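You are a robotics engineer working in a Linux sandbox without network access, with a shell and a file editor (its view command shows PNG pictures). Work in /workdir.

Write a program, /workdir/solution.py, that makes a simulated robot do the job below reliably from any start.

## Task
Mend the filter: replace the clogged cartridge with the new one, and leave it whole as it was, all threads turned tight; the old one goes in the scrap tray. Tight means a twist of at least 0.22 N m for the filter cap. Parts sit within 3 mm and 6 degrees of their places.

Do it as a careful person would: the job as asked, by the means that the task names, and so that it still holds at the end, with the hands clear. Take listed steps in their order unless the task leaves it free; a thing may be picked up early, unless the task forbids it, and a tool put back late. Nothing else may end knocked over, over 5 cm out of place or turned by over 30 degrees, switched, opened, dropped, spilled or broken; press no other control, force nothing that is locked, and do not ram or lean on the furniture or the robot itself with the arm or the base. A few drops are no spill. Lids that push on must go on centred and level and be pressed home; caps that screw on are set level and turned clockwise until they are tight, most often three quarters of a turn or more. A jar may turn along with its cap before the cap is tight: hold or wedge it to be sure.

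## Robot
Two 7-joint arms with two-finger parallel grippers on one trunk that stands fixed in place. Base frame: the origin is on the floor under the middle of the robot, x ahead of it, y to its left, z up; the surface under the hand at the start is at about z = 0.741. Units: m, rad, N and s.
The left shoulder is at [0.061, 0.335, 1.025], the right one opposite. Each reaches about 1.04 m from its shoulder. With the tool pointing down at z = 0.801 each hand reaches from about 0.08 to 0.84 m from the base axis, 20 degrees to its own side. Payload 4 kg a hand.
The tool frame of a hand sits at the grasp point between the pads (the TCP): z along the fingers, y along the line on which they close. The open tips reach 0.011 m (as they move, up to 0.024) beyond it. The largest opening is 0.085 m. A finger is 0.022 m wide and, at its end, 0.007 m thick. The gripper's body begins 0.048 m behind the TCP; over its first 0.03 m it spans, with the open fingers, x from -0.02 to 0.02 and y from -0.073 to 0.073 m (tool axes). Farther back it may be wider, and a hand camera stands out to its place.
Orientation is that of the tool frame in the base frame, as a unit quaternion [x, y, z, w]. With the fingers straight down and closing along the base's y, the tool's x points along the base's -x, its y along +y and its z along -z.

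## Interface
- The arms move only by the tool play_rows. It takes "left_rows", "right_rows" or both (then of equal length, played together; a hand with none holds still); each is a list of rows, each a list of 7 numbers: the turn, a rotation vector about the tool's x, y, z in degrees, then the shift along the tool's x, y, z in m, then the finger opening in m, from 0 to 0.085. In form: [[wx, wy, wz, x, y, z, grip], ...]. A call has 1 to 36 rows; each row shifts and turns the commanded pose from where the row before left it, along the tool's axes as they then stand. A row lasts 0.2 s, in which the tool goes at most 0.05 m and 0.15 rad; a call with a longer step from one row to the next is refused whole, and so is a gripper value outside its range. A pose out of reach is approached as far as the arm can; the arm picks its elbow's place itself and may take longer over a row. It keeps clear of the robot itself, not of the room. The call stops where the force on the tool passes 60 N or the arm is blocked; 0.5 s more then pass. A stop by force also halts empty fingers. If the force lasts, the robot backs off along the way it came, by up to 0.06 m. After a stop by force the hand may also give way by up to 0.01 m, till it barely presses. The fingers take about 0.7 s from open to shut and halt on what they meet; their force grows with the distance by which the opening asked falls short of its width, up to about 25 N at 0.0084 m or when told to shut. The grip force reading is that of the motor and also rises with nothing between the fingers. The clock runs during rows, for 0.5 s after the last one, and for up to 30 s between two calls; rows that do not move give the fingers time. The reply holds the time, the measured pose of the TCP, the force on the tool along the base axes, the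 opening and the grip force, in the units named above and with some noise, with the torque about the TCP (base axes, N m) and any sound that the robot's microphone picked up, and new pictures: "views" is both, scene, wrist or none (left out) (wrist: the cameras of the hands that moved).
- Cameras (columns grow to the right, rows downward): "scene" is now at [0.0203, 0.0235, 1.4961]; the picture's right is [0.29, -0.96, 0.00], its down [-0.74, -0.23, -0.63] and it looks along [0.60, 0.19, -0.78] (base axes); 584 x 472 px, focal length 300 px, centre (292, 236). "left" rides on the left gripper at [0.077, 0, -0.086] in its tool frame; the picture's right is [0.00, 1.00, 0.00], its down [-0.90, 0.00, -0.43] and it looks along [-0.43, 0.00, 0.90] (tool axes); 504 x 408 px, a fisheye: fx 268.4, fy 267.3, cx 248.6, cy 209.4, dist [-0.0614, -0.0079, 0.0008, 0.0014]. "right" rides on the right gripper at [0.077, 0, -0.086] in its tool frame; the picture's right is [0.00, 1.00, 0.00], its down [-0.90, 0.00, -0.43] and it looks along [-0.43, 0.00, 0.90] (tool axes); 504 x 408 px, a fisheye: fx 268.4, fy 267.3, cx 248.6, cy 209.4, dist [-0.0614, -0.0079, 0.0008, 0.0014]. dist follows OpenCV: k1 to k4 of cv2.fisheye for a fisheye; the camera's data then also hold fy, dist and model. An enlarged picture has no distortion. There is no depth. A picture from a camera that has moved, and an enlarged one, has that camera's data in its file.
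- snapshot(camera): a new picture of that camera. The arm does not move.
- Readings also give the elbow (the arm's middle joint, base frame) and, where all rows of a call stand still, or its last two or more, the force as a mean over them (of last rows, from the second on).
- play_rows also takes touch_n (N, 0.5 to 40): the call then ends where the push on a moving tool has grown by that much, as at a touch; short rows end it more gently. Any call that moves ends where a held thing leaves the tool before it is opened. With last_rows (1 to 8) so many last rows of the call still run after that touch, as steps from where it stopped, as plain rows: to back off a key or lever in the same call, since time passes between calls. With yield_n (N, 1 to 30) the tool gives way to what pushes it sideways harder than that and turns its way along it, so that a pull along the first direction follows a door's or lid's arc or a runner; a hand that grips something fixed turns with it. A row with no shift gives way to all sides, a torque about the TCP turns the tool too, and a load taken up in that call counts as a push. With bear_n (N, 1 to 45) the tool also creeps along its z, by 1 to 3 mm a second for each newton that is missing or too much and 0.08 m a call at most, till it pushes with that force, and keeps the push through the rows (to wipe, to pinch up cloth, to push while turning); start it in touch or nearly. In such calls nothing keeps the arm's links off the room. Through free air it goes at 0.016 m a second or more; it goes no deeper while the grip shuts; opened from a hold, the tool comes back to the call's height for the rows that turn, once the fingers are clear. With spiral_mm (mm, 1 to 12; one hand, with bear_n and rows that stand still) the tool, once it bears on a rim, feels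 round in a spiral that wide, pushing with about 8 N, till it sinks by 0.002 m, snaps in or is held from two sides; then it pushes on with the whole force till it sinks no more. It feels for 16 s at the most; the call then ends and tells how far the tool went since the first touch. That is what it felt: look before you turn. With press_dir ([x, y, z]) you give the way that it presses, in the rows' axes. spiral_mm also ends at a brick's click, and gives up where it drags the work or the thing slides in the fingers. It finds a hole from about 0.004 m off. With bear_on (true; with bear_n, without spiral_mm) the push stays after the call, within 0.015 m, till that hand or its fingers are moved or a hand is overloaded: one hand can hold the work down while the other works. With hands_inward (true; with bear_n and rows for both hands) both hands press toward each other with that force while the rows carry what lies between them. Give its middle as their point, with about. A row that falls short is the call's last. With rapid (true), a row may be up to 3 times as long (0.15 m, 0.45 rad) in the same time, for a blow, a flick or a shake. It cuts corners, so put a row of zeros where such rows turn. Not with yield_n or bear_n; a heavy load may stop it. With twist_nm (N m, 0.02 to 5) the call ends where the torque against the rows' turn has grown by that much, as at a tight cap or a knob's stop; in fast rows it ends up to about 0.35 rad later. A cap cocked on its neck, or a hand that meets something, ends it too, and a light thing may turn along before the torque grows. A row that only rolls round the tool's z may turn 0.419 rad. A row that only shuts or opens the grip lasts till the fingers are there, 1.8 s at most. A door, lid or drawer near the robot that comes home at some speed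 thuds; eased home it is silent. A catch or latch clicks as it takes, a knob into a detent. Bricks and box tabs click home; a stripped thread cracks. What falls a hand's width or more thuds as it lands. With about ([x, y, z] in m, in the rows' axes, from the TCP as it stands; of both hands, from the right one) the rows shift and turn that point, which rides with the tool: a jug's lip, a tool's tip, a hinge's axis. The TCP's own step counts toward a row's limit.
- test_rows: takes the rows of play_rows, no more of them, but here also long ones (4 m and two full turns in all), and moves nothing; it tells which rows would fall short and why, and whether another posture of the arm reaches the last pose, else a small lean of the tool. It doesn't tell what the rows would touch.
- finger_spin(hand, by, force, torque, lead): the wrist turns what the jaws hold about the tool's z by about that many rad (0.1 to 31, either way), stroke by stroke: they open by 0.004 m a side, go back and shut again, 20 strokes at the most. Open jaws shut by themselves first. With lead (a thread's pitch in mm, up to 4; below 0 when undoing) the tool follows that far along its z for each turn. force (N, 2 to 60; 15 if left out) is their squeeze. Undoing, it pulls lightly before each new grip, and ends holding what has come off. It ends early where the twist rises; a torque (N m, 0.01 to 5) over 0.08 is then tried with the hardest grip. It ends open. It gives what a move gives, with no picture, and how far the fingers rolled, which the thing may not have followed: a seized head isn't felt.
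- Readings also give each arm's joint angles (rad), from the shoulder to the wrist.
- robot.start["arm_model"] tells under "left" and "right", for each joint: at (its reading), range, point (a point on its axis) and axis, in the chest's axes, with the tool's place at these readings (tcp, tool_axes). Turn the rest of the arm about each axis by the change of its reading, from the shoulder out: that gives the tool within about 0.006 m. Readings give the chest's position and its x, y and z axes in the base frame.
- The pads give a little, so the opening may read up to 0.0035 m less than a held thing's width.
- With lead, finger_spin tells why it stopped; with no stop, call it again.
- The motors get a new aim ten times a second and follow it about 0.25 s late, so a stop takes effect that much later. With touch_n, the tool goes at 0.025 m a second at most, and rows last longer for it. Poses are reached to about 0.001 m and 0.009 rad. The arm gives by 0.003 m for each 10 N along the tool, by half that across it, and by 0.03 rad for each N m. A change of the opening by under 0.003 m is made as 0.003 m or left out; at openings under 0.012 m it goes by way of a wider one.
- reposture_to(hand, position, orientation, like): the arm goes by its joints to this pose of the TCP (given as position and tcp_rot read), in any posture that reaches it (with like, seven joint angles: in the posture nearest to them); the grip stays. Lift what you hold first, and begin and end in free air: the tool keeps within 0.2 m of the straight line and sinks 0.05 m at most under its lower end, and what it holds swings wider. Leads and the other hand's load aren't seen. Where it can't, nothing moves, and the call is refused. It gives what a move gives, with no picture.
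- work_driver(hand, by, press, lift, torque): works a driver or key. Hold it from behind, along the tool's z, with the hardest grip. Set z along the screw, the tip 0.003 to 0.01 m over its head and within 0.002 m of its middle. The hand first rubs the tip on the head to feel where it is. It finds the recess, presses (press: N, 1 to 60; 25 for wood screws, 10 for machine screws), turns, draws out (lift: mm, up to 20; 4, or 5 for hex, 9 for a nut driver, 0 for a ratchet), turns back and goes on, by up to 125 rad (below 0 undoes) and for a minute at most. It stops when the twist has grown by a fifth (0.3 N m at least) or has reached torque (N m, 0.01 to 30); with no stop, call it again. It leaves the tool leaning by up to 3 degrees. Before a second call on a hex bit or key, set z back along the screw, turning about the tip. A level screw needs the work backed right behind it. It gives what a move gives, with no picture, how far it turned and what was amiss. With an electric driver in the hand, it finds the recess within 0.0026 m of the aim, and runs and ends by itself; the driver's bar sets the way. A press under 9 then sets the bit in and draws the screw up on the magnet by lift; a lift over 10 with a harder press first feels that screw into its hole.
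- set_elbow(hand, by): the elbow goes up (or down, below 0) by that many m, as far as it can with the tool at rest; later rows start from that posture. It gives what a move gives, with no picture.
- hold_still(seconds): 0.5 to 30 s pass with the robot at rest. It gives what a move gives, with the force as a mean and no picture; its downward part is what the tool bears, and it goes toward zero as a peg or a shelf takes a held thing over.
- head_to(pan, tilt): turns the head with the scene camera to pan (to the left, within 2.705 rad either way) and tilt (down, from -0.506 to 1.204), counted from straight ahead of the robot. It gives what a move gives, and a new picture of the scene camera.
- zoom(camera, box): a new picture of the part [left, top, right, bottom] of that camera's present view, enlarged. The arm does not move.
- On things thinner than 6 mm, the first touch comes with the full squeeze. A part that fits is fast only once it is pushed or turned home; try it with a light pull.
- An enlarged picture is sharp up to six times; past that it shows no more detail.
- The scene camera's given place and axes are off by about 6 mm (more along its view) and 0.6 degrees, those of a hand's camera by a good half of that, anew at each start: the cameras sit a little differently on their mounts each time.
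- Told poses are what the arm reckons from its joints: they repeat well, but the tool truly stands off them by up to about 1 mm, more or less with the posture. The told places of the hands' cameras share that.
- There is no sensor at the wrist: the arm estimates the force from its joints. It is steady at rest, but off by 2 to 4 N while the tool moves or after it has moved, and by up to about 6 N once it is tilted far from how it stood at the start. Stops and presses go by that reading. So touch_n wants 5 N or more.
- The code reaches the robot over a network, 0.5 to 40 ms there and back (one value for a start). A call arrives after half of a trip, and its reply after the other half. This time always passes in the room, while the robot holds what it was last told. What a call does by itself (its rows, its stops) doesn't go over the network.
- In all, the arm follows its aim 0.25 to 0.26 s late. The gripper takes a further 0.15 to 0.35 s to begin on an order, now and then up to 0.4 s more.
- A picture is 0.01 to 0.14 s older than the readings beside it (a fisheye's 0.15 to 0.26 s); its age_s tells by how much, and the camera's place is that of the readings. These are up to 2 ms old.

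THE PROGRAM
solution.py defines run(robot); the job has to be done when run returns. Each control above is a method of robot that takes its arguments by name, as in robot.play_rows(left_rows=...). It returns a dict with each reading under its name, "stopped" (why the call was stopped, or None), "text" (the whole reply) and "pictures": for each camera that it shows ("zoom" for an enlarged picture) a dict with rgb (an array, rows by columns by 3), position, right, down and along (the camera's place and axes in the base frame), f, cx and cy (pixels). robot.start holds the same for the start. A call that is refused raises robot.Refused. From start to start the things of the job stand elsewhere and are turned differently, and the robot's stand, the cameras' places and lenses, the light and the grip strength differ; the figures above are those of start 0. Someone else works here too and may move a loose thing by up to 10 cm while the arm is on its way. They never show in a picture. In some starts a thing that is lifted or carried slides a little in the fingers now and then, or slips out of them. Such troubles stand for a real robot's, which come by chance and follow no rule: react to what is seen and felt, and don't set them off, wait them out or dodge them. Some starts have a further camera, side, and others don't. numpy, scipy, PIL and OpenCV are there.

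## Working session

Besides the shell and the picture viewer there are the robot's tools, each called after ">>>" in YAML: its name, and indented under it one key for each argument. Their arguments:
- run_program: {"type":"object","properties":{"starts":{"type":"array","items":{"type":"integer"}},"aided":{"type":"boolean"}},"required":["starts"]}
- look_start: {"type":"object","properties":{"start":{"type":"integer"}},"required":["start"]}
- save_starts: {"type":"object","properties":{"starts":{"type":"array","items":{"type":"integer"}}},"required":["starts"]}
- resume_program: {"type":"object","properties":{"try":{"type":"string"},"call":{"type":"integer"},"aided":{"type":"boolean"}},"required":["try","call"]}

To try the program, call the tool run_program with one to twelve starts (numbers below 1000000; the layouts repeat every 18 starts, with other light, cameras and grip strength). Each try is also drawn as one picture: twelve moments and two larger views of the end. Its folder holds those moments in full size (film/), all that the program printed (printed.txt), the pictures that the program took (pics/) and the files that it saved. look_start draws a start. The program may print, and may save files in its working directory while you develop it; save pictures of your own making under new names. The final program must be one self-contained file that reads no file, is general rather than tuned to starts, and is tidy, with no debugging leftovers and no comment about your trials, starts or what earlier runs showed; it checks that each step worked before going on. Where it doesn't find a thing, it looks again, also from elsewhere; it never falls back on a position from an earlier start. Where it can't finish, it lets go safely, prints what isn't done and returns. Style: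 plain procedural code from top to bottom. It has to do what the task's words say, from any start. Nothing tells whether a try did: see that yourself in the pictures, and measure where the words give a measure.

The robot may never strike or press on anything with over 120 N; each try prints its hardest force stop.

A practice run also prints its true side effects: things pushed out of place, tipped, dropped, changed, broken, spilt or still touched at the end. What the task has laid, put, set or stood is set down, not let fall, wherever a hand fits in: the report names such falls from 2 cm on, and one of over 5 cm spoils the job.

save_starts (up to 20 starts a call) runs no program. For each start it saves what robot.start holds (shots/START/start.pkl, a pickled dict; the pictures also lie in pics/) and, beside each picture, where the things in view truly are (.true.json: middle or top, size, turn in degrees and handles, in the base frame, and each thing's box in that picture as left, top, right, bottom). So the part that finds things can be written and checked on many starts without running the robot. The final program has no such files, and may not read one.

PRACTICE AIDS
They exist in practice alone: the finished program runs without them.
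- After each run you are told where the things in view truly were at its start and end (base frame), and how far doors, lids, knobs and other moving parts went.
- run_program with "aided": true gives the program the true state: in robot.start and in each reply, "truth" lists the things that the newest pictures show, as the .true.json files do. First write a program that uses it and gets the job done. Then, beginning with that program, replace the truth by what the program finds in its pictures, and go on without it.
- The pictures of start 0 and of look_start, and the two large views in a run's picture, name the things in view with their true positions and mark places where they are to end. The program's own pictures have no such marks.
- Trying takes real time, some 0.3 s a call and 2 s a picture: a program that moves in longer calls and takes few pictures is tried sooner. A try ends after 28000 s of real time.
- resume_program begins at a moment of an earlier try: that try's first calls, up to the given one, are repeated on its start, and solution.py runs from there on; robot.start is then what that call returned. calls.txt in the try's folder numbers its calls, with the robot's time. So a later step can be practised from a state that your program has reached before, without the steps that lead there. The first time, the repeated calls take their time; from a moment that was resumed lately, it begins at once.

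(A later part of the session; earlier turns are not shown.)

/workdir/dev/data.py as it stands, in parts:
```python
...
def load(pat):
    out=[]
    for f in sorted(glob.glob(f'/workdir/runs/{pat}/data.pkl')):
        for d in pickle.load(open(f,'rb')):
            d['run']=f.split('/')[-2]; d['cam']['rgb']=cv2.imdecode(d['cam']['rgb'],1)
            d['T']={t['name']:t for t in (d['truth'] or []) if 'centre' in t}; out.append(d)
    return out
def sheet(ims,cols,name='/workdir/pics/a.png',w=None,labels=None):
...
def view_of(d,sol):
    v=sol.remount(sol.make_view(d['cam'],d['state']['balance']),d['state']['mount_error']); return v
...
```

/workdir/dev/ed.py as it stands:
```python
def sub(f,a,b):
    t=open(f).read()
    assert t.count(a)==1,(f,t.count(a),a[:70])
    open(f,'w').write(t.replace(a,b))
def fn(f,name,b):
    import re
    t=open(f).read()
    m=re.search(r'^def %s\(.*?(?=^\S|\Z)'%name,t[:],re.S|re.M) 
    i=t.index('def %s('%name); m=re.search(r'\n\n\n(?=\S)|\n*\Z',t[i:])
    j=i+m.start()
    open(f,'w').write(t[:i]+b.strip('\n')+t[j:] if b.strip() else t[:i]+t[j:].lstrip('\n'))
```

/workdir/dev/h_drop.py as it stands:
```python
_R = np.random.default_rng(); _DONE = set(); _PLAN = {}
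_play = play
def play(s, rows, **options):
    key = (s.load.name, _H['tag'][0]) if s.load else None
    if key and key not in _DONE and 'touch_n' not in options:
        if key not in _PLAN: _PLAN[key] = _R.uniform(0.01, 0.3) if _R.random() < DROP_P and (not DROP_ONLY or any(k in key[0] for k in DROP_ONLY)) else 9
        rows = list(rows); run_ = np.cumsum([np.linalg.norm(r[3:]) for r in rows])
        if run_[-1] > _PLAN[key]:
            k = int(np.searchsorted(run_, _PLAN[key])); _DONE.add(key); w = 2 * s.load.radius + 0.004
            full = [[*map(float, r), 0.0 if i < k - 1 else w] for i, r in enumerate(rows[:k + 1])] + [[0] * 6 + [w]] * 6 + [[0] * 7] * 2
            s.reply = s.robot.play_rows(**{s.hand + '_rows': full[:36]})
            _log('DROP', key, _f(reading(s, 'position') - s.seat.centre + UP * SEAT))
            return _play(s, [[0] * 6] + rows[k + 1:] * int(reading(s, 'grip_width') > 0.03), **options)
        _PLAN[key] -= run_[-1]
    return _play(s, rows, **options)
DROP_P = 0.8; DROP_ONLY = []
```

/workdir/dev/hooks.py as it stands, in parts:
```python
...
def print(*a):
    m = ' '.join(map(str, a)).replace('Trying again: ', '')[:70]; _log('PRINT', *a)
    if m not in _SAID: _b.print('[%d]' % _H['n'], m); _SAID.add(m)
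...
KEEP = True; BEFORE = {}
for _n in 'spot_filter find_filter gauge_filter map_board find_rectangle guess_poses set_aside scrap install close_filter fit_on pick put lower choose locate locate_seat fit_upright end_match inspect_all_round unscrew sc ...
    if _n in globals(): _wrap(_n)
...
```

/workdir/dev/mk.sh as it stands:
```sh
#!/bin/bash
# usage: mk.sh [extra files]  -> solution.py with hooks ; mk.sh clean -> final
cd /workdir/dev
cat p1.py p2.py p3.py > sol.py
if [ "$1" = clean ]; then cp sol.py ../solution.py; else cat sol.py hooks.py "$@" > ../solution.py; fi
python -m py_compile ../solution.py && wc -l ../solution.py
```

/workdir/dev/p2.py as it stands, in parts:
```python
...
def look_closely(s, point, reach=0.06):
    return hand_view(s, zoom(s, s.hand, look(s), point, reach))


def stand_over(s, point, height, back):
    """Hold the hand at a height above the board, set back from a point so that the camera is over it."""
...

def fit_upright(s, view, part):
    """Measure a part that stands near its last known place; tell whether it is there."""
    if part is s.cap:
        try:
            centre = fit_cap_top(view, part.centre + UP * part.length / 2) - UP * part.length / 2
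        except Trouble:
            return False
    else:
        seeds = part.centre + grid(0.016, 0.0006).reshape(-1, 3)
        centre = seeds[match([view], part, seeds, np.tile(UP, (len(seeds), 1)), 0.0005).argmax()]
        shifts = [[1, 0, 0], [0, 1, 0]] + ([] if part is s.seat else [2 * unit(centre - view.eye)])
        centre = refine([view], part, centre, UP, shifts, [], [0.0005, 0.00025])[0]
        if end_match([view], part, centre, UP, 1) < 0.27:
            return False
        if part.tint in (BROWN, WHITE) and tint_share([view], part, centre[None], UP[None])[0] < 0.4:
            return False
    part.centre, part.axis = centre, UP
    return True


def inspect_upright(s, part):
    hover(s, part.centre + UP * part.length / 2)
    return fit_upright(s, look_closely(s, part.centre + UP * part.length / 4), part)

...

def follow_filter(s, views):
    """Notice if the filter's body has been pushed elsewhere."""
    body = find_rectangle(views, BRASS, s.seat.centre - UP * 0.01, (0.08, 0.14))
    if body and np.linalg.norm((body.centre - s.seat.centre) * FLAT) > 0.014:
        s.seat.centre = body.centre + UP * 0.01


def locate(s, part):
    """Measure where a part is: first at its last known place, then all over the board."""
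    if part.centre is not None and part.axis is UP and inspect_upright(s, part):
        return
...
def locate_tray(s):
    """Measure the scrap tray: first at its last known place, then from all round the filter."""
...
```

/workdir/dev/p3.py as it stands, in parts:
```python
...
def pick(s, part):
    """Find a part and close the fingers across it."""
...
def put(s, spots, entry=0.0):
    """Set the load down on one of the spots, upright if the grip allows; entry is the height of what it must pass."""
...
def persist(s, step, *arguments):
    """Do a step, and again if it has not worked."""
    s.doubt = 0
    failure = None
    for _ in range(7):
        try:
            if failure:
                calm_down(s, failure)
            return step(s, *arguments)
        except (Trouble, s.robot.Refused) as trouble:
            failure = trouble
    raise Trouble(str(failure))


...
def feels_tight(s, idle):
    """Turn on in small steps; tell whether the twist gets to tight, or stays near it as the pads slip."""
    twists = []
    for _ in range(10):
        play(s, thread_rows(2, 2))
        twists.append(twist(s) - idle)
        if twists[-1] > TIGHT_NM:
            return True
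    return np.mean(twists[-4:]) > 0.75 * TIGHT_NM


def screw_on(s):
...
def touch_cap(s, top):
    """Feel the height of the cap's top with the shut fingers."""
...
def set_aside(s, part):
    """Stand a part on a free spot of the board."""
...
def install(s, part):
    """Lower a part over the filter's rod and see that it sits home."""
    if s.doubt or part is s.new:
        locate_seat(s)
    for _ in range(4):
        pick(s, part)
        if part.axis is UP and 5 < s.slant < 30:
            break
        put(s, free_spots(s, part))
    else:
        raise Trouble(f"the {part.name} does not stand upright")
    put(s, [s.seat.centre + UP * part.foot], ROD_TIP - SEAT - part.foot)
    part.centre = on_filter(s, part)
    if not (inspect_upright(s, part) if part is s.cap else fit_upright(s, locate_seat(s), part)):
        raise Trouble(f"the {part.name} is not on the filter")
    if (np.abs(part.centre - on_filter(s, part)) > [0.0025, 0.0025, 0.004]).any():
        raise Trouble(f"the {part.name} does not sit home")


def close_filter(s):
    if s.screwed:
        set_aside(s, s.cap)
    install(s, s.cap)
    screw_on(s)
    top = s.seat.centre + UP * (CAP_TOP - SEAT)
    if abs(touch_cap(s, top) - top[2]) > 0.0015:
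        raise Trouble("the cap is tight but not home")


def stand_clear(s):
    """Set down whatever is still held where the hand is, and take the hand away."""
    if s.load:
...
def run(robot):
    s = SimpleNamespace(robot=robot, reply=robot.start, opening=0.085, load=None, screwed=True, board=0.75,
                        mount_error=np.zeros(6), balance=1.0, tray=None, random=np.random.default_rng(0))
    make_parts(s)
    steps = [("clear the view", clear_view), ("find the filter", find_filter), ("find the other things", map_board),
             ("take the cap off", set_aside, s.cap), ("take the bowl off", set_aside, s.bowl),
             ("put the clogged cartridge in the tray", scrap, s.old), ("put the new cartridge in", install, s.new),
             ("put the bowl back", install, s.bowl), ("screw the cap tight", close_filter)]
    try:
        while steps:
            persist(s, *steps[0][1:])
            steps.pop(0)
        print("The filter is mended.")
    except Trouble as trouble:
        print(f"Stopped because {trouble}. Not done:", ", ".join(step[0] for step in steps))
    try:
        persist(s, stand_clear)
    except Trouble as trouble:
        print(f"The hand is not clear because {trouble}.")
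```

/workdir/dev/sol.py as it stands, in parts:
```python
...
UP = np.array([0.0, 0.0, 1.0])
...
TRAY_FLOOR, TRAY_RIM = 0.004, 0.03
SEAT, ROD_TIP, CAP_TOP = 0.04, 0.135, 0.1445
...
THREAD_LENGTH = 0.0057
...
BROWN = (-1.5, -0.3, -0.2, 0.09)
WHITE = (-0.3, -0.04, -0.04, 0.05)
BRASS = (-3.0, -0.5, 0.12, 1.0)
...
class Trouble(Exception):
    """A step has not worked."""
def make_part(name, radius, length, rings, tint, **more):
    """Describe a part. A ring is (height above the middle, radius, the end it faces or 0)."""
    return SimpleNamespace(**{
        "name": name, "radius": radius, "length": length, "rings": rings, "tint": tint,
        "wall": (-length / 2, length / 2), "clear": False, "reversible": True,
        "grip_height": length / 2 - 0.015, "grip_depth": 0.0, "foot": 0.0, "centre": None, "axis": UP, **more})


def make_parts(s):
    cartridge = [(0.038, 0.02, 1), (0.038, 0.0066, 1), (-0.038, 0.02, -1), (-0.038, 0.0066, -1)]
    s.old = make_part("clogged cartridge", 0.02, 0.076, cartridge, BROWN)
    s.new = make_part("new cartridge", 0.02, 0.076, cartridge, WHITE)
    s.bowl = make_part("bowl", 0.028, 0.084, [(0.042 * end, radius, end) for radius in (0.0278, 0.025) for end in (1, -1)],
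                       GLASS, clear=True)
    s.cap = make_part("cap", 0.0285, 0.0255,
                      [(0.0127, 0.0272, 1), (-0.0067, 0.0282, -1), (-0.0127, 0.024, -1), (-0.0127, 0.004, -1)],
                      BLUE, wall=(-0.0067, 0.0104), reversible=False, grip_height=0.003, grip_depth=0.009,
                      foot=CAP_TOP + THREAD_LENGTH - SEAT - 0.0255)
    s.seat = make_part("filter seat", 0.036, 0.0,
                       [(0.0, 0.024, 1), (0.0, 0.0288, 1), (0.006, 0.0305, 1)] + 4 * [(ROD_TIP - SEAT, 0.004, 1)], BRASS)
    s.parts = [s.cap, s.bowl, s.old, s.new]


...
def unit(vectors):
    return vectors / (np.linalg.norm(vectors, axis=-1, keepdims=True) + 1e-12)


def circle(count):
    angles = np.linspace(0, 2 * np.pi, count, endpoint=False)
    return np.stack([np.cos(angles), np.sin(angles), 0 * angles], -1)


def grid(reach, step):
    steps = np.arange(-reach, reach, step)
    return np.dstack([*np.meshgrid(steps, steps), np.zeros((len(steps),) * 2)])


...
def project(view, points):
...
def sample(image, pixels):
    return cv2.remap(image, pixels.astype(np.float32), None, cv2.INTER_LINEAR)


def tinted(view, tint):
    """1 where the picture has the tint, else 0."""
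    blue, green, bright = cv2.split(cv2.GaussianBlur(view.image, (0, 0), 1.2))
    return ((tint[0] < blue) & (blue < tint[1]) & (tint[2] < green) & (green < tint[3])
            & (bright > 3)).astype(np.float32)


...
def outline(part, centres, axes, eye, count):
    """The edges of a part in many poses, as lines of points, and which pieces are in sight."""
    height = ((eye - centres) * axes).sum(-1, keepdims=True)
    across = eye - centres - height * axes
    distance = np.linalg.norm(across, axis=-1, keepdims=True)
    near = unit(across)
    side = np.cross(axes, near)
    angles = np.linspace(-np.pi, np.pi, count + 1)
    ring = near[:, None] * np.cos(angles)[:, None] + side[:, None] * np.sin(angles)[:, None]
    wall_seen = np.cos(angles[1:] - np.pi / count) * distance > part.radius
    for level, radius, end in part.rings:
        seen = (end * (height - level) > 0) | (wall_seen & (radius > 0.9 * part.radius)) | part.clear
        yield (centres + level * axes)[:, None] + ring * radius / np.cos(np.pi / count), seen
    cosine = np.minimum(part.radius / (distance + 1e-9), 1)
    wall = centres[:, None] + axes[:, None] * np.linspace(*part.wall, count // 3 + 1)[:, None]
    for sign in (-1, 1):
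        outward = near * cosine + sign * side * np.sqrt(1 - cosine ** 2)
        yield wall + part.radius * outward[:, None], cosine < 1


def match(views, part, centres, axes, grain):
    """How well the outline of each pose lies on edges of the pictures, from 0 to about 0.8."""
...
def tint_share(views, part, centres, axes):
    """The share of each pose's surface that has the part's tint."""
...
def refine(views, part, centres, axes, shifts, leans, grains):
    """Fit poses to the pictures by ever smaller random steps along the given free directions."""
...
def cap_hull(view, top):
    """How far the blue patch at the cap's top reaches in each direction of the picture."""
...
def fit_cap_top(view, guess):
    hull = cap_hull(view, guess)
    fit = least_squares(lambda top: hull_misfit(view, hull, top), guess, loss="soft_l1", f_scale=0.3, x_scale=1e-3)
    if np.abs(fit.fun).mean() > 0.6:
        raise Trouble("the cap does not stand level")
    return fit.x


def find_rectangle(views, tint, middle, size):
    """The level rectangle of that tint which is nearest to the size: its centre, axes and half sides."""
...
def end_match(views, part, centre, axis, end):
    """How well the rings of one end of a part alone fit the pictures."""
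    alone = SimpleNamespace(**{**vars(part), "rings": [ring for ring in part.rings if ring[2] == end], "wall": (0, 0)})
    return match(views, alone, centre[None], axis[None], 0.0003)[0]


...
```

View /workdir/pics/a.png

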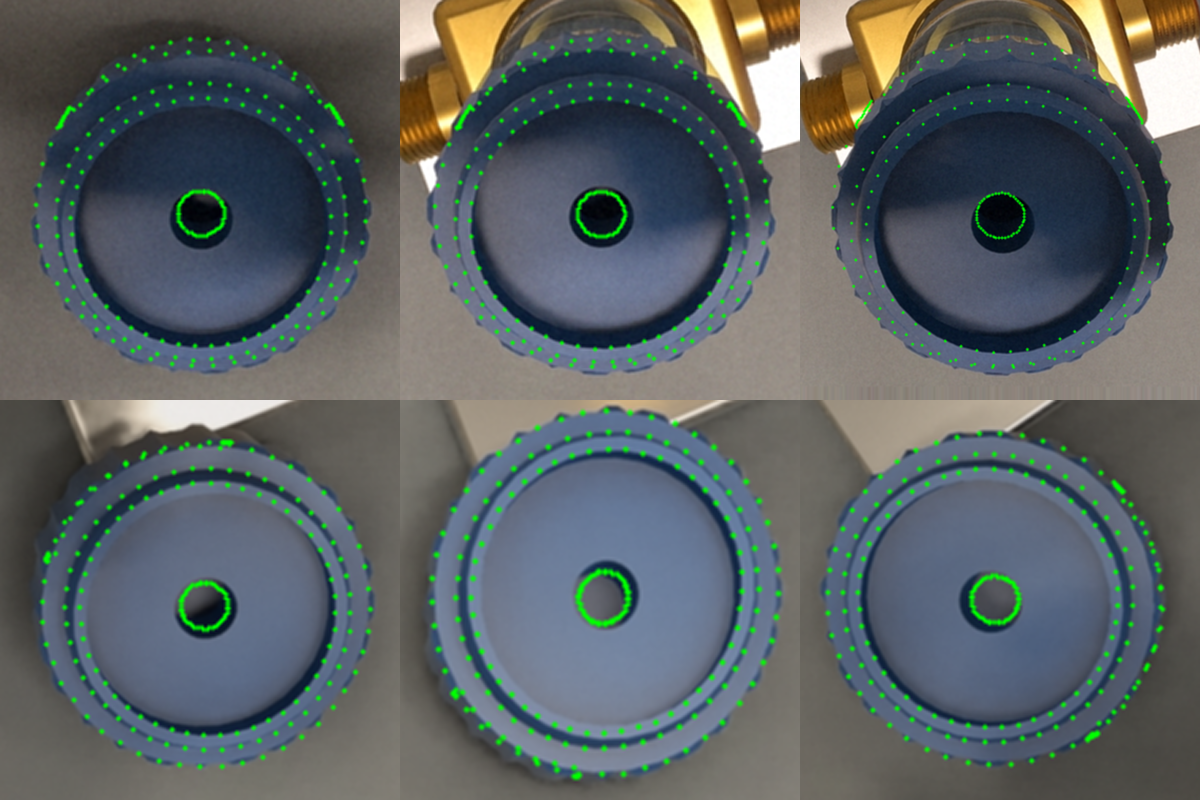

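```bash
cd /workdir/dev; cat > t9.py <<'E'
from data import *
import sol,itertools
from types import SimpleNamespace as NS
D=[d for d in load('015*') if d['kind']=='zoom' and 'cap' in d['tag'] and 'filter cap' in d['T']]
sets=[]
for run,ns in (('015_start7',[108,112,116]),('015_start7',[139,143,147]),('015_start6',[247,253]),('015_start6',[211]),('015_start12',[250,256])):
    ds=[d for d in D if d['run']==run and d['n'] in ns]
    sets.append(([view_of(d,sol) for d in ds],np.array(ds[0]['T']['filter cap']['centre']),-sol.UP))
P=dict(ro=0.0245,ri=0.022,rh=0.0051,lh=-0.0067,rb=0.0282)
def mk(P): return sol.make_part('cap',0.0285,0.0255,[(0.0127,0.0272,1),(-0.0067,P['rb'],-1),(-0.0127,P['ro'],-1),(-0.0127,P['ri'],-1),(P['lh'],P['rh'],-1)],sol.BLUE,wall=(-0.0067,0.0104))
for it in range(3):
    cap=mk(P); out=[]
    for v,c,a in sets:
        c,a,sc=sol.refine(v,cap,c,a,np.eye(3) if len(v)>1 else np.eye(3)[:2],np.eye(3) if len(v)>2 else [],[0.001,0.0005,0.0003]); out.append((v,c,a)); print(c.round(4),a.round(2),round(sc,2),end=' | ')
    sets=out; print()
    for k in P:
        vals=P[k]+np.arange(-0.002,0.002,0.0001)
        sc=[sum(sol.match(v,mk({**P,k:x}),c[None],a[None],0.0003)[0] for v,c,a in sets) for x in vals]
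        P[k]=round(vals[np.argmax(sc)],4)
    print(P)
E
python t9.py
```

```text
[0.4373 0.0566 0.7509] [ 0.02  0.03 -1.  ] 0.39 | [0.4483 0.0574 0.7522] [ 0.11  0.08 -0.99] 0.4 | [ 0.6728 -0.0072  0.91  ] [ 0.  0. -1.] 0.31 | [0.5791 0.1009 0.771 ] [ 0.  0. -1.] 0.31 | [ 0.5982 -0.0084  0.9031] [ 0.  0. -1.] 0.32 | 
{'ro': np.float64(0.0244), 'ri': np.float64(0.0202), 'rh': np.float64(0.005), 'lh': np.float64(-0.0081), 'rb': np.float64(0.028)}
[0.4389 0.0558 0.7541] [ 0.1  -0.03 -0.99] 0.46 | [0.4485 0.0567 0.7534] [ 0.13  0.02 -0.99] 0.45 | [ 0.673  -0.0072  0.9099] [ 0.  0. -1.] 0.42 | [0.5818 0.1002 0.771 ] [ 0.  0. -1.] 0.33 | [ 0.598  -0.0084  0.903 ] [ 0.  0. -1.] 0.43 | 
{'ro': np.float64(0.0243), 'ri': np.float64(0.0202), 'rh': np.float64(0.0052), 'lh': np.float64(-0.0081), 'rb': np.float64(0.028)}
[0.4388 0.0558 0.7545] [ 0.09 -0.03 -1.  ] 0.48 | [0.4486 0.0565 0.7542] [ 0.15  0.01 -0.99] 0.47 | [ 0.673  -0.0072  0.91  ] [ 0.  0. -1.] 0.43 | [0.5811 0.1004 0.771 ] [ 0.  0. -1.] 0.34 | [ 0.598  -0.0083  0.9029] [ 0.  0. -1.] 0.44 | 
{'ro': np.float64(0.0242), 'ri': np.float64(0.0202), 'rh': np.float64(0.0051), 'lh': np.float64(-0.0082), 'rb': np.float64(0.028)}
```

```bash
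cd /workdir/dev; cat > t9.py <<'E'
from data import *
import sol,itertools
from types import SimpleNamespace as NS
D=[d for d in load('015*') if d['kind']=='zoom' and 'cap' in d['tag'] and 'filter cap' in d['T']]
L=np.arange(-0.016,0.002,0.0005); R=np.arange(0.003,0.031,0.0002); M=np.zeros((len(L),len(R)))
for run,ns in (('015_start6',[211,247,253]),('015_start12',[250,256,273]),('015_start7',[304])):
  for d in D:
    if d['run']==run and d['n'] in ns:
        v=view_of(d,sol); c=np.array(d['T']['filter cap']['centre']); B=d['state']['board']
        c[2]=B+0.0127+(0.135 if c[2]>0.85 else 0)
        hull=sol.cap_hull(v,c)
        def mis(x):
            rings=[np.array([*x,c[2]])+sol.circle(96)*r+sol.UP*h for r,h in ((0.027,-0.0127),(0.0288,-0.0103),(0.0288,0.0068),(0.0245,0.0127))]
            return (sol.project(v,np.concatenate(rings))@sol.circle(48).T[:2]).max(0)-hull
        f=sol.least_squares(mis,c[:2],x_scale=1e-3,loss='soft_l1'); print(c.round(4),f.x.round(4),f.fun.mean().round(2),np.abs(f.fun).mean().round(2)); c[:2]=f.x
        for j,r in enumerate(R):
            p=sol.make_part('x',0.1,0,[(0,r,1)],sol.BLUE)
            M[:,j]+=sol.match([v],p,c-L[:,None]*sol.UP,np.tile(sol.UP,(len(L),1)),0.0003)*(6.28*r+0.03)/(6.28*r)/7
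from scipy.ndimage import maximum_filter
for i,j in zip(*np.where((M==maximum_filter(M,7))&(M>0.2))): print('level %.4f r %.4f score %.2f'%(L[i],R[j],M[i,j]))
E
python t9.py
```

```text
[0.581  0.101  0.7714] [0.5802 0.1007] -0.65 0.89
[ 0.672  -0.006   0.9064] [ 0.6715 -0.0062] -0.05 0.77
[ 0.672  -0.006   0.9064] [ 0.6716 -0.0065] -0.27 0.88
[ 0.597  -0.008   0.8993] [ 0.5968 -0.0075] 0.31 0.9
[ 0.597  -0.008   0.8993] [ 0.5966 -0.0072] 0.14 1.12
[ 0.597  -0.008   0.8993] [ 0.5968 -0.0073] 0.61 1.19
[0.404  0.081  0.7539] [0.4036 0.0818] -0.49 0.74
level -0.0130 r 0.0252 score 0.27
level -0.0125 r 0.0182 score 0.29
level -0.0120 r 0.0210 score 0.73
level -0.0120 r 0.0230 score 0.50
level -0.0100 r 0.0244 score 0.50
level -0.0090 r 0.0224 score 0.36
level -0.0085 r 0.0204 score 0.54
level -0.0075 r 0.0052 score 0.74
level -0.0070 r 0.0280 score 0.47
level -0.0060 r 0.0240 score 0.39
level -0.0055 r 0.0290 score 0.43
level -0.0040 r 0.0214 score 0.43
level -0.0015 r 0.0232 score 0.41
level 0.0000 r 0.0034 score 0.30
level 0.0005 r 0.0270 score 0.24
level 0.0015 r 0.0294 score 0.26
```

```bash
cd /workdir/dev; python - <<'E'
from ed import *
sub('p1.py','''                      [(0.0127, 0.0272, 1), (-0.0067, 0.0282, -1), (-0.0127, 0.024, -1), (-0.0127, 0.004, -1)],
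                      BLUE, wall=(-0.0067, 0.0104), reversible=False, grip_height=0.003, grip_depth=0.009,
                      foot=CAP_TOP + THREAD_LENGTH - SEAT - 0.0255)''','''                      [(0.0127, 0.0272, 1)] + underside, BLUE, wall=(-0.0067, 0.0104), reversible=False,
                      grip_height=0.003, grip_depth=0.009, foot=CAP_TOP + THREAD_LENGTH - SEAT - 0.0255)''')
sub('p1.py','''    s.cap = make_part("cap"''','''    underside = [(-0.007, 0.028, -1), (-0.01, 0.0244, -1), (-0.0122, 0.021, -1)] + 3 * [(-0.0075, 0.0052, -1)]
    s.cap = make_part("cap"''')
sub('p1.py','radius > 0.9 * part.radius','radius > 0.8 * part.radius')
E
./mk.sh; cat > t9.py <<'E'
from data import *
import sol,itertools
from types import SimpleNamespace as NS
D=[d for d in load('01[2-5]*') if d['kind']=='zoom' and 'cap' in d['tag'] and 'filter cap' in d['T'] and 'lower' not in d['tag'] and 'seat' not in d['tag']]
s=NS(); sol.make_parts(s); UP=sol.UP
for d in D:
    v=view_of(d,sol); t=d['T']['filter cap']; c=np.array(t['centre'])
    try: top=sol.fit_cap_top(v,c+UP*0.0127)
    except sol.Trouble as e: print(d['run'],d['n'],t['tilt'],e); continue
    c1=top-UP*0.0127
    c2,_,sc=sol.refine([v],s.cap,c1+UP*0.005,-UP,[[1,0,0],[0,1,0],2*sol.unit(c-v.eye)],[],[0.001,0.0005,0.00025])
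    print(d['run'][4:],d['n'],t['tilt'],((c1-c)*1000).round(1),((c2-c)*1000).round(1),'under %.2f'%sol.end_match([v],s.cap,c2,-UP,-1),'top %.2f'%sol.match([v],s.cap,c1[None],UP[None],0.0005)[0])
E
python t9.py | sort -k3n | awk '{$1=$1};1'
```

```text
1069 ../solution.py
start10 205 0 [-0.3 0.4 1.5] [ 7.2 0.7 13.1] under 0.18 top 0.43
start10 36 0 [-1.4 -0.3 0.5] [ 0.1 -0.9 7.8] under 0.14 top 0.34
start11 211 0 [ 0.4 -0.1 1.3] [ 1.3 -1. 6. ] under 0.16 top 0.39
start11 36 0 [-0.5 0.3 0.9] [ 0.6 -0.8 6.7] under 0.15 top 0.31
start12 100 0 [ 2.8 -0.2 3.5] [ 4. -0.7 9.1] under 0.23 top 0.46
start12 214 0 [-0.1 0.8 1. ] [0.4 0.2 6. ] under 0.17 top 0.42
start12 38 0 [-0.2 0.4 0.2] [ 0.4 -0.7 5.2] under 0.16 top 0.33
start14 201 0 [ 0.3 -0.3 1.4] [ 1.5 -0.7 7.3] under 0.14 top 0.40
start14 36 0 [-0.3 -0.1 0.8] [ 1.5 -0.8 7.1] under 0.14 top 0.34
start20 312 0 [-0. 0.1 0.8] [ 6.9 0.8 11.3] under 0.18 top 0.45
start20 332 0 [-0.5 0.6 -0.2] [0.9 0. 6.8] under 0.16 top 0.32
start20 38 0 [-0.9 -0.2 -0.4] [ 0.8 -1.3 6.3] under 0.13 top 0.32
start23 322 0 [-0.6 -0.2 0.8] [0.3 0.4 6.6] under 0.14 top 0.42
start23 342 0 [ 0.2 -0.7 0.3] [ 1.6 -0.2 6.9] under 0.15 top 0.34
start23 38 0 [-0.7 -1. 0.2] [ 0.7 -0.5 6.7] under 0.12 top 0.31
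start5 112 0 [ 3.4 -0.5 2.1] [ 4.6 -0.4 7.9] under 0.23 top 0.48
start5 226 0 [-0.3 0.3 0.9] [0.2 1. 5.6] under 0.14 top 0.40
start5 244 0 [2.8 0.6 2.5] [3.5 0.7 7.1] under 0.22 top 0.47
start5 261 0 [-0.2 -0.4 -0.1] [1. 0.5 6.5] under 0.13 top 0.37
start5 38 0 [-0.7 -0.7 -0.3] [-1.3 0.4 5.6] under 0.12 top 0.33
start6 37 0 [-0.4 -1.2 -0.4] [ 2.7 -3.8 10.4] under 0.14 top 0.31
start7 323 0 [ 0.5 -0.4 1.1] [ 2.9 -2.1 8.3] under 0.22 top 0.39
start7 340 0 [-0.7 0.6 0.2] [ 0.3 -0.3 6.7] under 0.11 top 0.33
start7 38 0 [-0.2 0.6 -0. ] [1.2 0.5 4.4] under 0.12 top 0.28
015_start7 129 173 the cap does not stand level
start7 139 173 [ 0.2 0.7 -2.5] [-2. 0.6 -4.8] under 0.57 top 0.39
start7 143 173 [-0.2 -0.5 -2.9] [-1.2 0.3 0.7] under 0.54 top 0.25
start7 147 173 [-0.3 0.2 -2.2] [-0.9 0.3 -0.4] under 0.58 top 0.30
015_start7 98 174 the cap does not stand level
start7 108 174 [-0.2 0.5 -0.8] [-2. 0.4 -2.2] under 0.62 top 0.43
start7 112 174 [-0.6 -0.5 -2.2] [-1.5 0.4 2.3] under 0.56 top 0.27
start7 116 174 [-0.6 -0. -1.8] [-0.9 0.2 -0.4] under 0.58 top 0.28
start12 233 180 [ 0.9 1.7 -2.8] [3.5 0.7 4. ] under 0.44 top 0.31
start12 250 180 [-0.3 0.5 -3.3] [-0. 0.4 0.4] under 0.56 top 0.26
start6 211 180 [-0.4 -0.4 -2. ] [-0.7 -0.2 0.3] under 0.57 top 0.30
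start6 230 180 [ 0.9 -1.7 -2. ] [ 1.3 -2.1 1.8] under 0.53 top 0.33
start6 247 180 [-0.4 -0.2 -2.9] [-0.3 -0.3 0.4] under 0.56 top 0.29
start6 97 180 [ 2.5 -1.4 -0.6] [ 3.3 -1.7 3.5] under 0.51 top 0.34
start7 304 180 [-0.2 0.7 -2.8] [-0.3 0.8 -0.5] under 0.58 top 0.26
```

```bash
cd /workdir/dev; cat > t10.py <<'E'
from data import *
import sol,itertools
from types import SimpleNamespace as NS
D=[d for d in load('01[45]*')]
UP=sol.UP; groups=[]; cur=[]
for i,d in enumerate(D):
    nxt=D[i+1] if i+1<len(D) else None
    wide=d['kind'] in('left','right') and not (nxt and nxt['kind']=='zoom') and d['tag'].split('/')[-1].startswith('locate')
    if wide and (not cur or cur[-1]['tag']==d['tag']): cur.append(d)
    else:
        if len(cur)>1: groups.append(cur)
        cur=[]
ims=[];lab=[]
for g in groups:
    st=g[0]['state']; views=[view_of(d,sol) for d in g]; b=[d['T']['filter body']['centre'] for d in g if 'filter body' in d['T']]
    if not b: continue
    mid=np.array([*b[0][:2],st['board']+0.03])
    r=sol.find_rectangle(views,sol.BRASS,mid,(0.08,0.14))
    ground=mid+sol.grid(0.25,0.002)
    m=[sol.sample(sol.tinted(v,sol.BRASS),sol.project(v,ground)) for v in views]; m+=[0*m[0]]
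    ims.append((np.dstack(m[:3])*255).astype(np.uint8)); lab.append(g[0]['run'][9:]+(' %s %s'%(((r.centre-mid)[:2]*1000).round(),r.half.round(3)*2) if r else ' none'))
sheet(ims[:24],6,labels=lab)
E
python t10.py
```

```text
(no output)
```

View /workdir/pics/a.png

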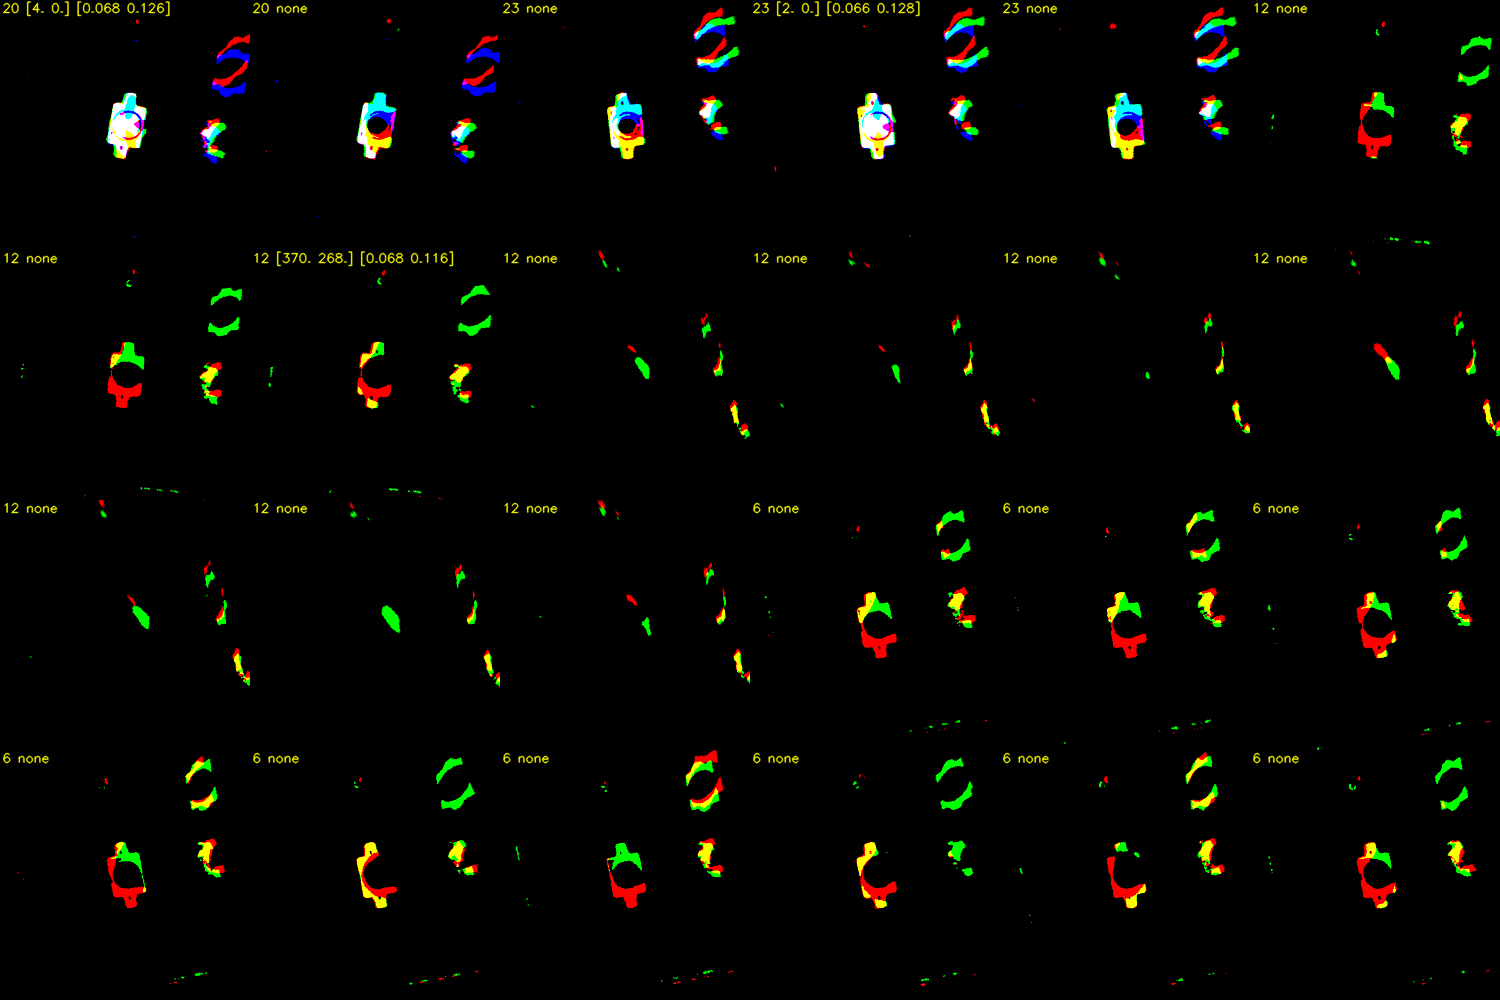

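```bash
cd /workdir/dev; python - <<'E'
from ed import *
fn('p2.py','follow_filter','''
def follow_filter(s, views):
    """Notice if the filter's brass body has been pushed elsewhere on the board."""
    ground = s.plate.centre + grid(0.15, 0.002) @ s.plate.axes.T
    brass = np.max([sample(tinted(view, BRASS), project(view, ground + UP * 0.03)) for view in views], 0)
    share = cv2.blur(brass, (31, 61), borderType=cv2.BORDER_CONSTANT)
    place = ground.reshape(-1, 3)[share.argmax()] + UP * SEAT
    if share.max() > 0.25 and np.linalg.norm(place - s.seat.centre) > 0.014:
        s.seat.centre = place
''')
fn('p2.py','fit_upright','''
def fit_upright(s, view, part):
    """Measure a part that stands near its last known place; tell whether it is there."""
    shifts = [[1, 0, 0], [0, 1, 0]] + ([] if part is s.seat else [2 * unit(part.centre - view.eye)])
    if part is s.cap:
        try:
            centre = fit_cap_top(view, part.centre + UP * part.length / 2) - UP * part.length / 2
        except Trouble:
            return False
        upturned = refine([view], part, centre + UP * 0.003, -UP, shifts, [], [0.001, 0.0005, 0.00025])[0]
        if np.linalg.norm(centre - part.centre) > 0.025 or end_match([view], part, upturned, -UP, -1) > 0.33:
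            return False
    else:
        seeds = part.centre + grid(0.016, 0.0006).reshape(-1, 3)
        centre = seeds[match([view], part, seeds, np.tile(UP, (len(seeds), 1)), 0.0005).argmax()]
        centre = refine([view], part, centre, UP, shifts, [], [0.0005, 0.00025])[0]
        if end_match([view], part, centre, UP, 1) < 0.27:
            return False
        if part.tint in (BROWN, WHITE) and tint_share([view], part, centre[None], UP[None])[0] < 0.4:
            return False
    part.centre, part.axis = centre, UP
    return True
''')
fn('p2.py','inspect_all_round','''
def fit_any_pose(views, part, centre, axis):
    """Fit a part from a rough pose, either way up: its middle, its axis and the match."""
    middle = centre + axis * sum(part.wall) / 2
    return max((refine(views, part, middle - way * sum(part.wall) / 2, way, np.eye(3), np.eye(3),
                       [0.003, 0.002, 0.001, 0.0005]) for way in (axis, -axis)), key=lambda fit: fit[2])


def inspect_all_round(s, part, centre, axis):
    """Measure a part in any pose from three sides; tell whether it is there."""
    views = []
    for offset in circle(3) * 0.065:
        stand_over(s, centre + offset, max(0.18, centre[2] - s.board + 0.09), 0.055)
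        views.append(look_closely(s, centre, 0.075))
    centre, axis, score = fit_any_pose(views, part, centre, axis)
    if score < 0.25:
        return False
    if part.reversible and axis[2] < 0:
        axis = -axis
    part.centre, part.axis = centre, UP if axis[2] > 0.995 else axis
    return True
''')
fn('p3.py','scrap','''
def in_tray(s, part):
    locate(s, part)
    locate_tray(s)
    return (np.abs((part.centre - s.tray.centre) @ s.tray.axes) < [*(s.tray.half - 0.015), 0.018]).all()


def scrap(s, part):
    pick(s, part)
    locate_tray(s)
    put(s, [s.tray.centre + UP * (TRAY_FLOOR - TRAY_RIM)], TRAY_RIM)
    if not in_tray(s, part):
        raise Trouble(f"the {part.name} is not in the tray")


def keep_scrapped(s, part):
    if s.doubt or not in_tray(s, part):
        scrap(s, part)
''')
fn('p3.py','close_filter','''
def close_filter(s):
    if s.doubt:
        locate(s, s.cap)
        if s.cap.centre[2] > s.seat.centre[2] + s.bowl.length:
            set_aside(s, s.cap)
    install(s, s.cap)
    screw_on(s)
    top = s.seat.centre + UP * (CAP_TOP - SEAT)
    if abs(touch_cap(s, top) - top[2]) > 0.0015:
        raise Trouble("the cap is tight but not home")
''')
sub('p3.py','for _ in range(7):','for _ in range(10):')
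sub('p3.py','("screw the cap tight", close_filter)]','("screw the cap tight", close_filter),\n             ("see that the clogged cartridge is still in the tray", keep_scrapped, s.old)]')
sub('hooks.py','inspect_all_round unscrew','inspect_all_round fit_any_pose keep_scrapped unscrew')
t=open('h_drop.py').read()
t=t.replace("_DONE = set();","_DONE = {};").replace("key not in _DONE and","_DONE.get(key, 0) < DROP_N and").replace("_DONE.add(key);","_DONE[key] = _DONE.get(key, 0) + 1; del _PLAN[key];")+"DROP_N = 1\n"
open('h_drop.py','w').write(t)
E
cat > h_x.py <<'E'
DROP_P = 1.0; DROP_ONLY = ['cap']; DROP_N = 2
E
./mk.sh h_drop.py h_x.py
cat > /workdir/dev/ev.py <<'E'
import sys,glob,re
# compact event list: drops, prints, true pose vs found pose
for r in sorted(glob.glob('/workdir/runs/%s*'%sys.argv[1])):
    print('==',r.split('/')[-1]); T={}; n=0; hot=False
    for l in open(r+'/log.txt'):
        l=l.strip()
        if l.startswith('#'): n=l.split()[0]
        if l.startswith('TRUE'):
            for m in re.finditer(r'(\w+)(\[.*?\]) t(\d+) y(-?\d+)',l): T[m[1]]=(eval(m[2]),int(m[3]),int(m[4]))
        if l.startswith('DROP'): print(' ',n,'DROP',l[l.index('['):])
        if l.startswith('PRINT'): print(' ',n,l[6:].replace('Trying again: ','')[:90]); hot=True
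        if l.startswith('< fit_any_pose'):
            m=re.search(r'\((\[.*?\]),(\[.*?\]),([-\d.e]+)\) (\w+)',l) or re.search(r'\((\[.*?\]),(\[.*?\]),([-\d.e]+)\)()',l)
            c,a=eval(m[1]),eval(m[2]); t=T.get(cur)
            import math
            b=T.get('body',([0,0,0],))[0]
            if t: print('     ',n,cur,'rel',[round((x-y)*1000) for x,y in zip(t[0],[b[0],b[1],b[2]-0.067])],'t%d'%t[1],'err',[round((x-y)*1000) for x,y in zip(c,t[0])],'t%.0f'%math.degrees(math.acos(max(-1,min(1,a[2])))),'sc',m[3][:4])
        if l.startswith('> fit_any_pose'):
            cur='old' if 'clogged' in l else 'new' if 'new' in l else 'bowl' if 'bowl' in l else 'cap'
E
```

```text
1112 ../solution.py
```

>>> run_program:
  starts: [6,12,13]
  aided: true

```text
start 6: the program ran to its end; ended at 1250 s after 839 calls; force stops 0; side effects: none; picture: runs/016_start6/film.png
truly, at the start (base frame, m): new cartridge middle [0.732, 0.158, 0.796], turned 126.0 degrees; filter bowl middle [0.673, -0.006, 0.84], turned -101.0 degrees; filter cap middle [0.673, -0.006, 0.89], turned -101.0 degrees; clogged cartridge middle [0.673, -0.006, 0.836], turned -101.0 degrees; scrap tray top [0.633, -0.159, 0.762], turned -101.0 degrees
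truly, at the end (base frame, m): new cartridge middle [0.674, -0.006, 0.836], turned 112.0 degrees; filter bowl middle [0.674, -0.006, 0.84], turned -102.0 degrees; filter cap middle [0.673, -0.006, 0.89], turned -155.0 degrees; clogged cartridge middle [0.637, -0.178, 0.795], turned -131.0 degrees; scrap tray top [0.633, -0.16, 0.762], turned -101.0 degrees; filter body middle [0.673, -0.006, 0.825], turned -101.0 degrees
[212] the cap slipped out of the fingers
[311] the arm did not get to its place
[472] the cap does not stand upright
[837] The filter is mended.
calls 839 time 1250.3 hand left cpu 70

start 12: the program ran to its end; ended at 629 s after 419 calls; force stops 0; side effects: filter cap was dropped, not set down; picture: runs/016_start12/film.png
truly, at the start (base frame, m): new cartridge middle [0.507, 0.174, 0.789], turned -135.0 degrees; filter bowl middle [0.598, -0.008, 0.833], turned -84.0 degrees; filter cap middle [0.598, -0.008, 0.883], turned -84.0 degrees; clogged cartridge middle [0.598, -0.008, 0.829], turned -84.0 degrees; scrap tray top [0.606, -0.166, 0.755], turned -84.0 degrees; green coupling middle [0.622, 0.314, 0.759], turned -118.0 degrees; blue coupling middle [0.662, 0.379, 0.759], turned -86.0 degrees; filter body middle [0.598, -0.008, 0.818], turned -84.0 degrees; orange coupling middle [0.715, 0.324, 0.759], turned -114.0 degrees; scrap tray middle [0.606, -0.166, 0.766], turned -84.0 degrees; filter work board middle [0.658, -0.001, 0.746], turned -84.0 degrees; pink coupling middle [0.755, 0.389, 0.759], turned -86.0 degrees; green tube middle [0.598, 0.525, 0.755]; filter leaflet middle [0.826, 0.017, 0.884], turned -84.0 degrees
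truly, at the end (base frame, m): new cartridge middle [0.598, -0.008, 0.829], turned -147.0 degrees; filter bowl middle [0.599, -0.009, 0.833], turned -84.0 degrees; filter cap middle [0.197, 0.078, 0.074], turned 45.0 degrees; clogged cartridge middle [0.606, -0.167, 0.793], turned -93.0 degrees; scrap tray top [0.606, -0.166, 0.755], turned -84.0 degrees; filter body middle [0.598, -0.008, 0.818], turned -84.0 degrees; green coupling middle [0.622, 0.314, 0.759], turned -118.0 degrees; filter work board middle [0.658, -0.001, 0.746], turned -84.0 degrees; blue coupling middle [0.662, 0.379, 0.759], turned -86.0 degrees; orange coupling middle [0.715, 0.324, 0.759], turned -114.0 degrees
[99] the cap slipped out of the fingers
[297] the cap is nowhere to be seen
[417] Stopped because the cap is nowhere to be seen. Not done: screw the cap
calls 419 time 629.2 hand left cpu 17

start 13: the program ran to its end; ended at 747 s after 469 calls; force stops 0; side effects: none; picture: runs/016_start13/film.png
truly, at the start (base frame, m): new cartridge middle [0.523, 0.125, 0.789], turned -112.0 degrees; filter bowl middle [0.642, -0.002, 0.833], turned -86.0 degrees; filter cap middle [0.642, -0.002, 0.883], turned -86.0 degrees; clogged cartridge middle [0.642, -0.002, 0.829], turned -86.0 degrees; scrap tray top [0.642, -0.16, 0.755], turned -86.0 degrees; filter body middle [0.642, -0.002, 0.818], turned -86.0 degrees; green coupling middle [0.68, 0.319, 0.759], turned -121.0 degrees; filter work board middle [0.702, 0.002, 0.746], turned -86.0 degrees; scrap tray middle [0.642, -0.16, 0.766], turned -86.0 degrees
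truly, at the end (base frame, m): new cartridge middle [0.642, -0.003, 0.829], turned -117.0 degrees; filter bowl middle [0.642, -0.002, 0.833], turned -87.0 degrees; filter cap middle [0.642, -0.002, 0.883], turned 7.0 degrees; clogged cartridge middle [0.644, -0.16, 0.793], turned -97.0 degrees; scrap tray top [0.642, -0.16, 0.755], turned -86.0 degrees; filter body middle [0.642, -0.002, 0.818], turned -87.0 degrees
[93] the cap slipped out of the fingers
[467] The filter is mended.
calls 469 time 747.3 hand left cpu 27
```

```bash
cd /workdir/dev; python ev.py 016
```

```text
== 016_start12
  #98 DROP [-0.1194, 0.0647, 0.1114]
  #99 the cap slipped out of the fingers
      #123 cap rel [-115, 65, 13] t0 err [0, -1, 1] t2 sc 0.41
  #130 DROP [-0.1159, 0.0654, 0.1823]
  #131 the cap slipped out of the fingers
      #154 cap rel [-111, 69, 13] t0 err [0, -1, 1] t3 sc 0.42
  #278 DROP [-0.0355, 0.0199, 0.1825]
  #279 the cap slipped out of the fingers
  #297 the cap is nowhere to be seen
  #312 the cap is nowhere to be seen
  #327 the cap is nowhere to be seen
  #342 the cap is nowhere to be seen
  #357 the cap is nowhere to be seen
  #372 the cap is nowhere to be seen
  #387 the cap is nowhere to be seen
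  #402 the cap is nowhere to be seen
  #417 Stopped because the cap is nowhere to be seen. Not done: screw the cap tight, see that the
== 016_start13
  #92 DROP [-0.1237, 0.022, 0.0929]
  #93 the cap slipped out of the fingers
      #117 cap rel [-124, 21, 13] t0 err [1, -1, -1] t2 sc 0.42
  #127 DROP [-0.1246, 0.0248, 0.1024]
  #128 the cap slipped out of the fingers
      #152 cap rel [-131, 29, 13] t0 err [2, -1, 0] t5 sc 0.44
  #276 DROP [-0.0195, 0.0051, 0.1821]
  #277 the cap slipped out of the fingers
      #300 cap rel [-152, 41, 13] t0 err [1, -2, 1] t4 sc 0.44
  #315 DROP [-0.1533, 0.0406, 0.1684]
  #316 the cap slipped out of the fingers
      #340 cap rel [-150, 37, 13] t0 err [1, -1, 0] t3 sc 0.44
      #366 cap rel [-153, 89, 13] t0 err [0, -1, 2] t3 sc 0.45
  #467 The filter is mended.
== 016_start6
  #211 DROP [-0.0812, 0.0858, 0.1824]
  #212 the cap slipped out of the fingers
      #232 cap rel [-74, 76, 13] t0 err [1, -2, 2] t4 sc 0.41
  #249 DROP [-0.002, 0.002, 0.183]
  #250 the cap slipped out of the fingers
      #270 cap rel [-114, 206, 13] t180 err [1, -1, 1] t178 sc 0.61
      #282 cap rel [-114, 206, 13] t180 err [1, -1, 1] t178 sc 0.61
      #307 cap rel [-90, 100, 29] t90 err [0, 0, 0] t90 sc 0.43
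  #311 the arm did not get to its place
      #322 cap rel [-90, 100, 29] t90 err [0, 0, 1] t90 sc 0.44
      #334 cap rel [-90, 100, 29] t90 err [0, 0, 1] t89 sc 0.42
  #338 the arm did not get to its place
      #349 cap rel [-90, 100, 29] t90 err [0, -1, 0] t90 sc 0.43
      #361 cap rel [-90, 100, 29] t90 err [0, 0, 1] t89 sc 0.43
  #365 the arm did not get to its place
      #376 cap rel [-90, 100, 29] t90 err [0, 0, 1] t89 sc 0.43
      #388 cap rel [-90, 100, 29] t90 err [0, -1, 0] t90 sc 0.42
      #411 cap rel [-90, 103, 29] t90 err [0, -1, 1] t90 sc 0.43
      #434 cap rel [-91, 101, 29] t90 err [0, -1, 0] t90 sc 0.43
      #457 cap rel [-92, 99, 29] t90 err [1, -1, 0] t90 sc 0.42
  #472 the cap does not stand upright
      #483 cap rel [-87, 90, 29] t90 err [0, -1, 1] t89 sc 0.40
      #495 cap rel [-87, 90, 29] t90 err [0, -1, 1] t89 sc 0.39
      #518 cap rel [-90, 100, 29] t90 err [0, -1, 1] t89 sc 0.39
      #542 cap rel [-91, 100, 29] t90 err [1, -1, -1] t89 sc 0.39
      #565 cap rel [-91, 98, 29] t90 err [1, -1, 0] t90 sc 0.43
  #569 the arm did not get to its place
      #580 cap rel [-91, 98, 29] t90 err [0, -1, 1] t89 sc 0.44
      #592 cap rel [-91, 98, 29] t90 err [1, -1, 0] t89 sc 0.41
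      #615 cap rel [-93, 95, 29] t90 err [1, 0, 0] t89 sc 0.43
      #638 cap rel [-91, 101, 29] t90 err [0, -1, 0] t89 sc 0.42
      #661 cap rel [-90, 101, 29] t90 err [1, -1, 1] t91 sc 0.42
  #676 the cap does not stand upright
      #687 cap rel [-93, 101, 29] t90 err [1, -1, 0] t91 sc 0.44
      #699 cap rel [-93, 101, 29] t90 err [1, -1, 0] t91 sc 0.45
      #834 old rel [-36, -172, 37] t65 err [0, -2, 1] t116 sc 0.50
  #837 The filter is mended.
```

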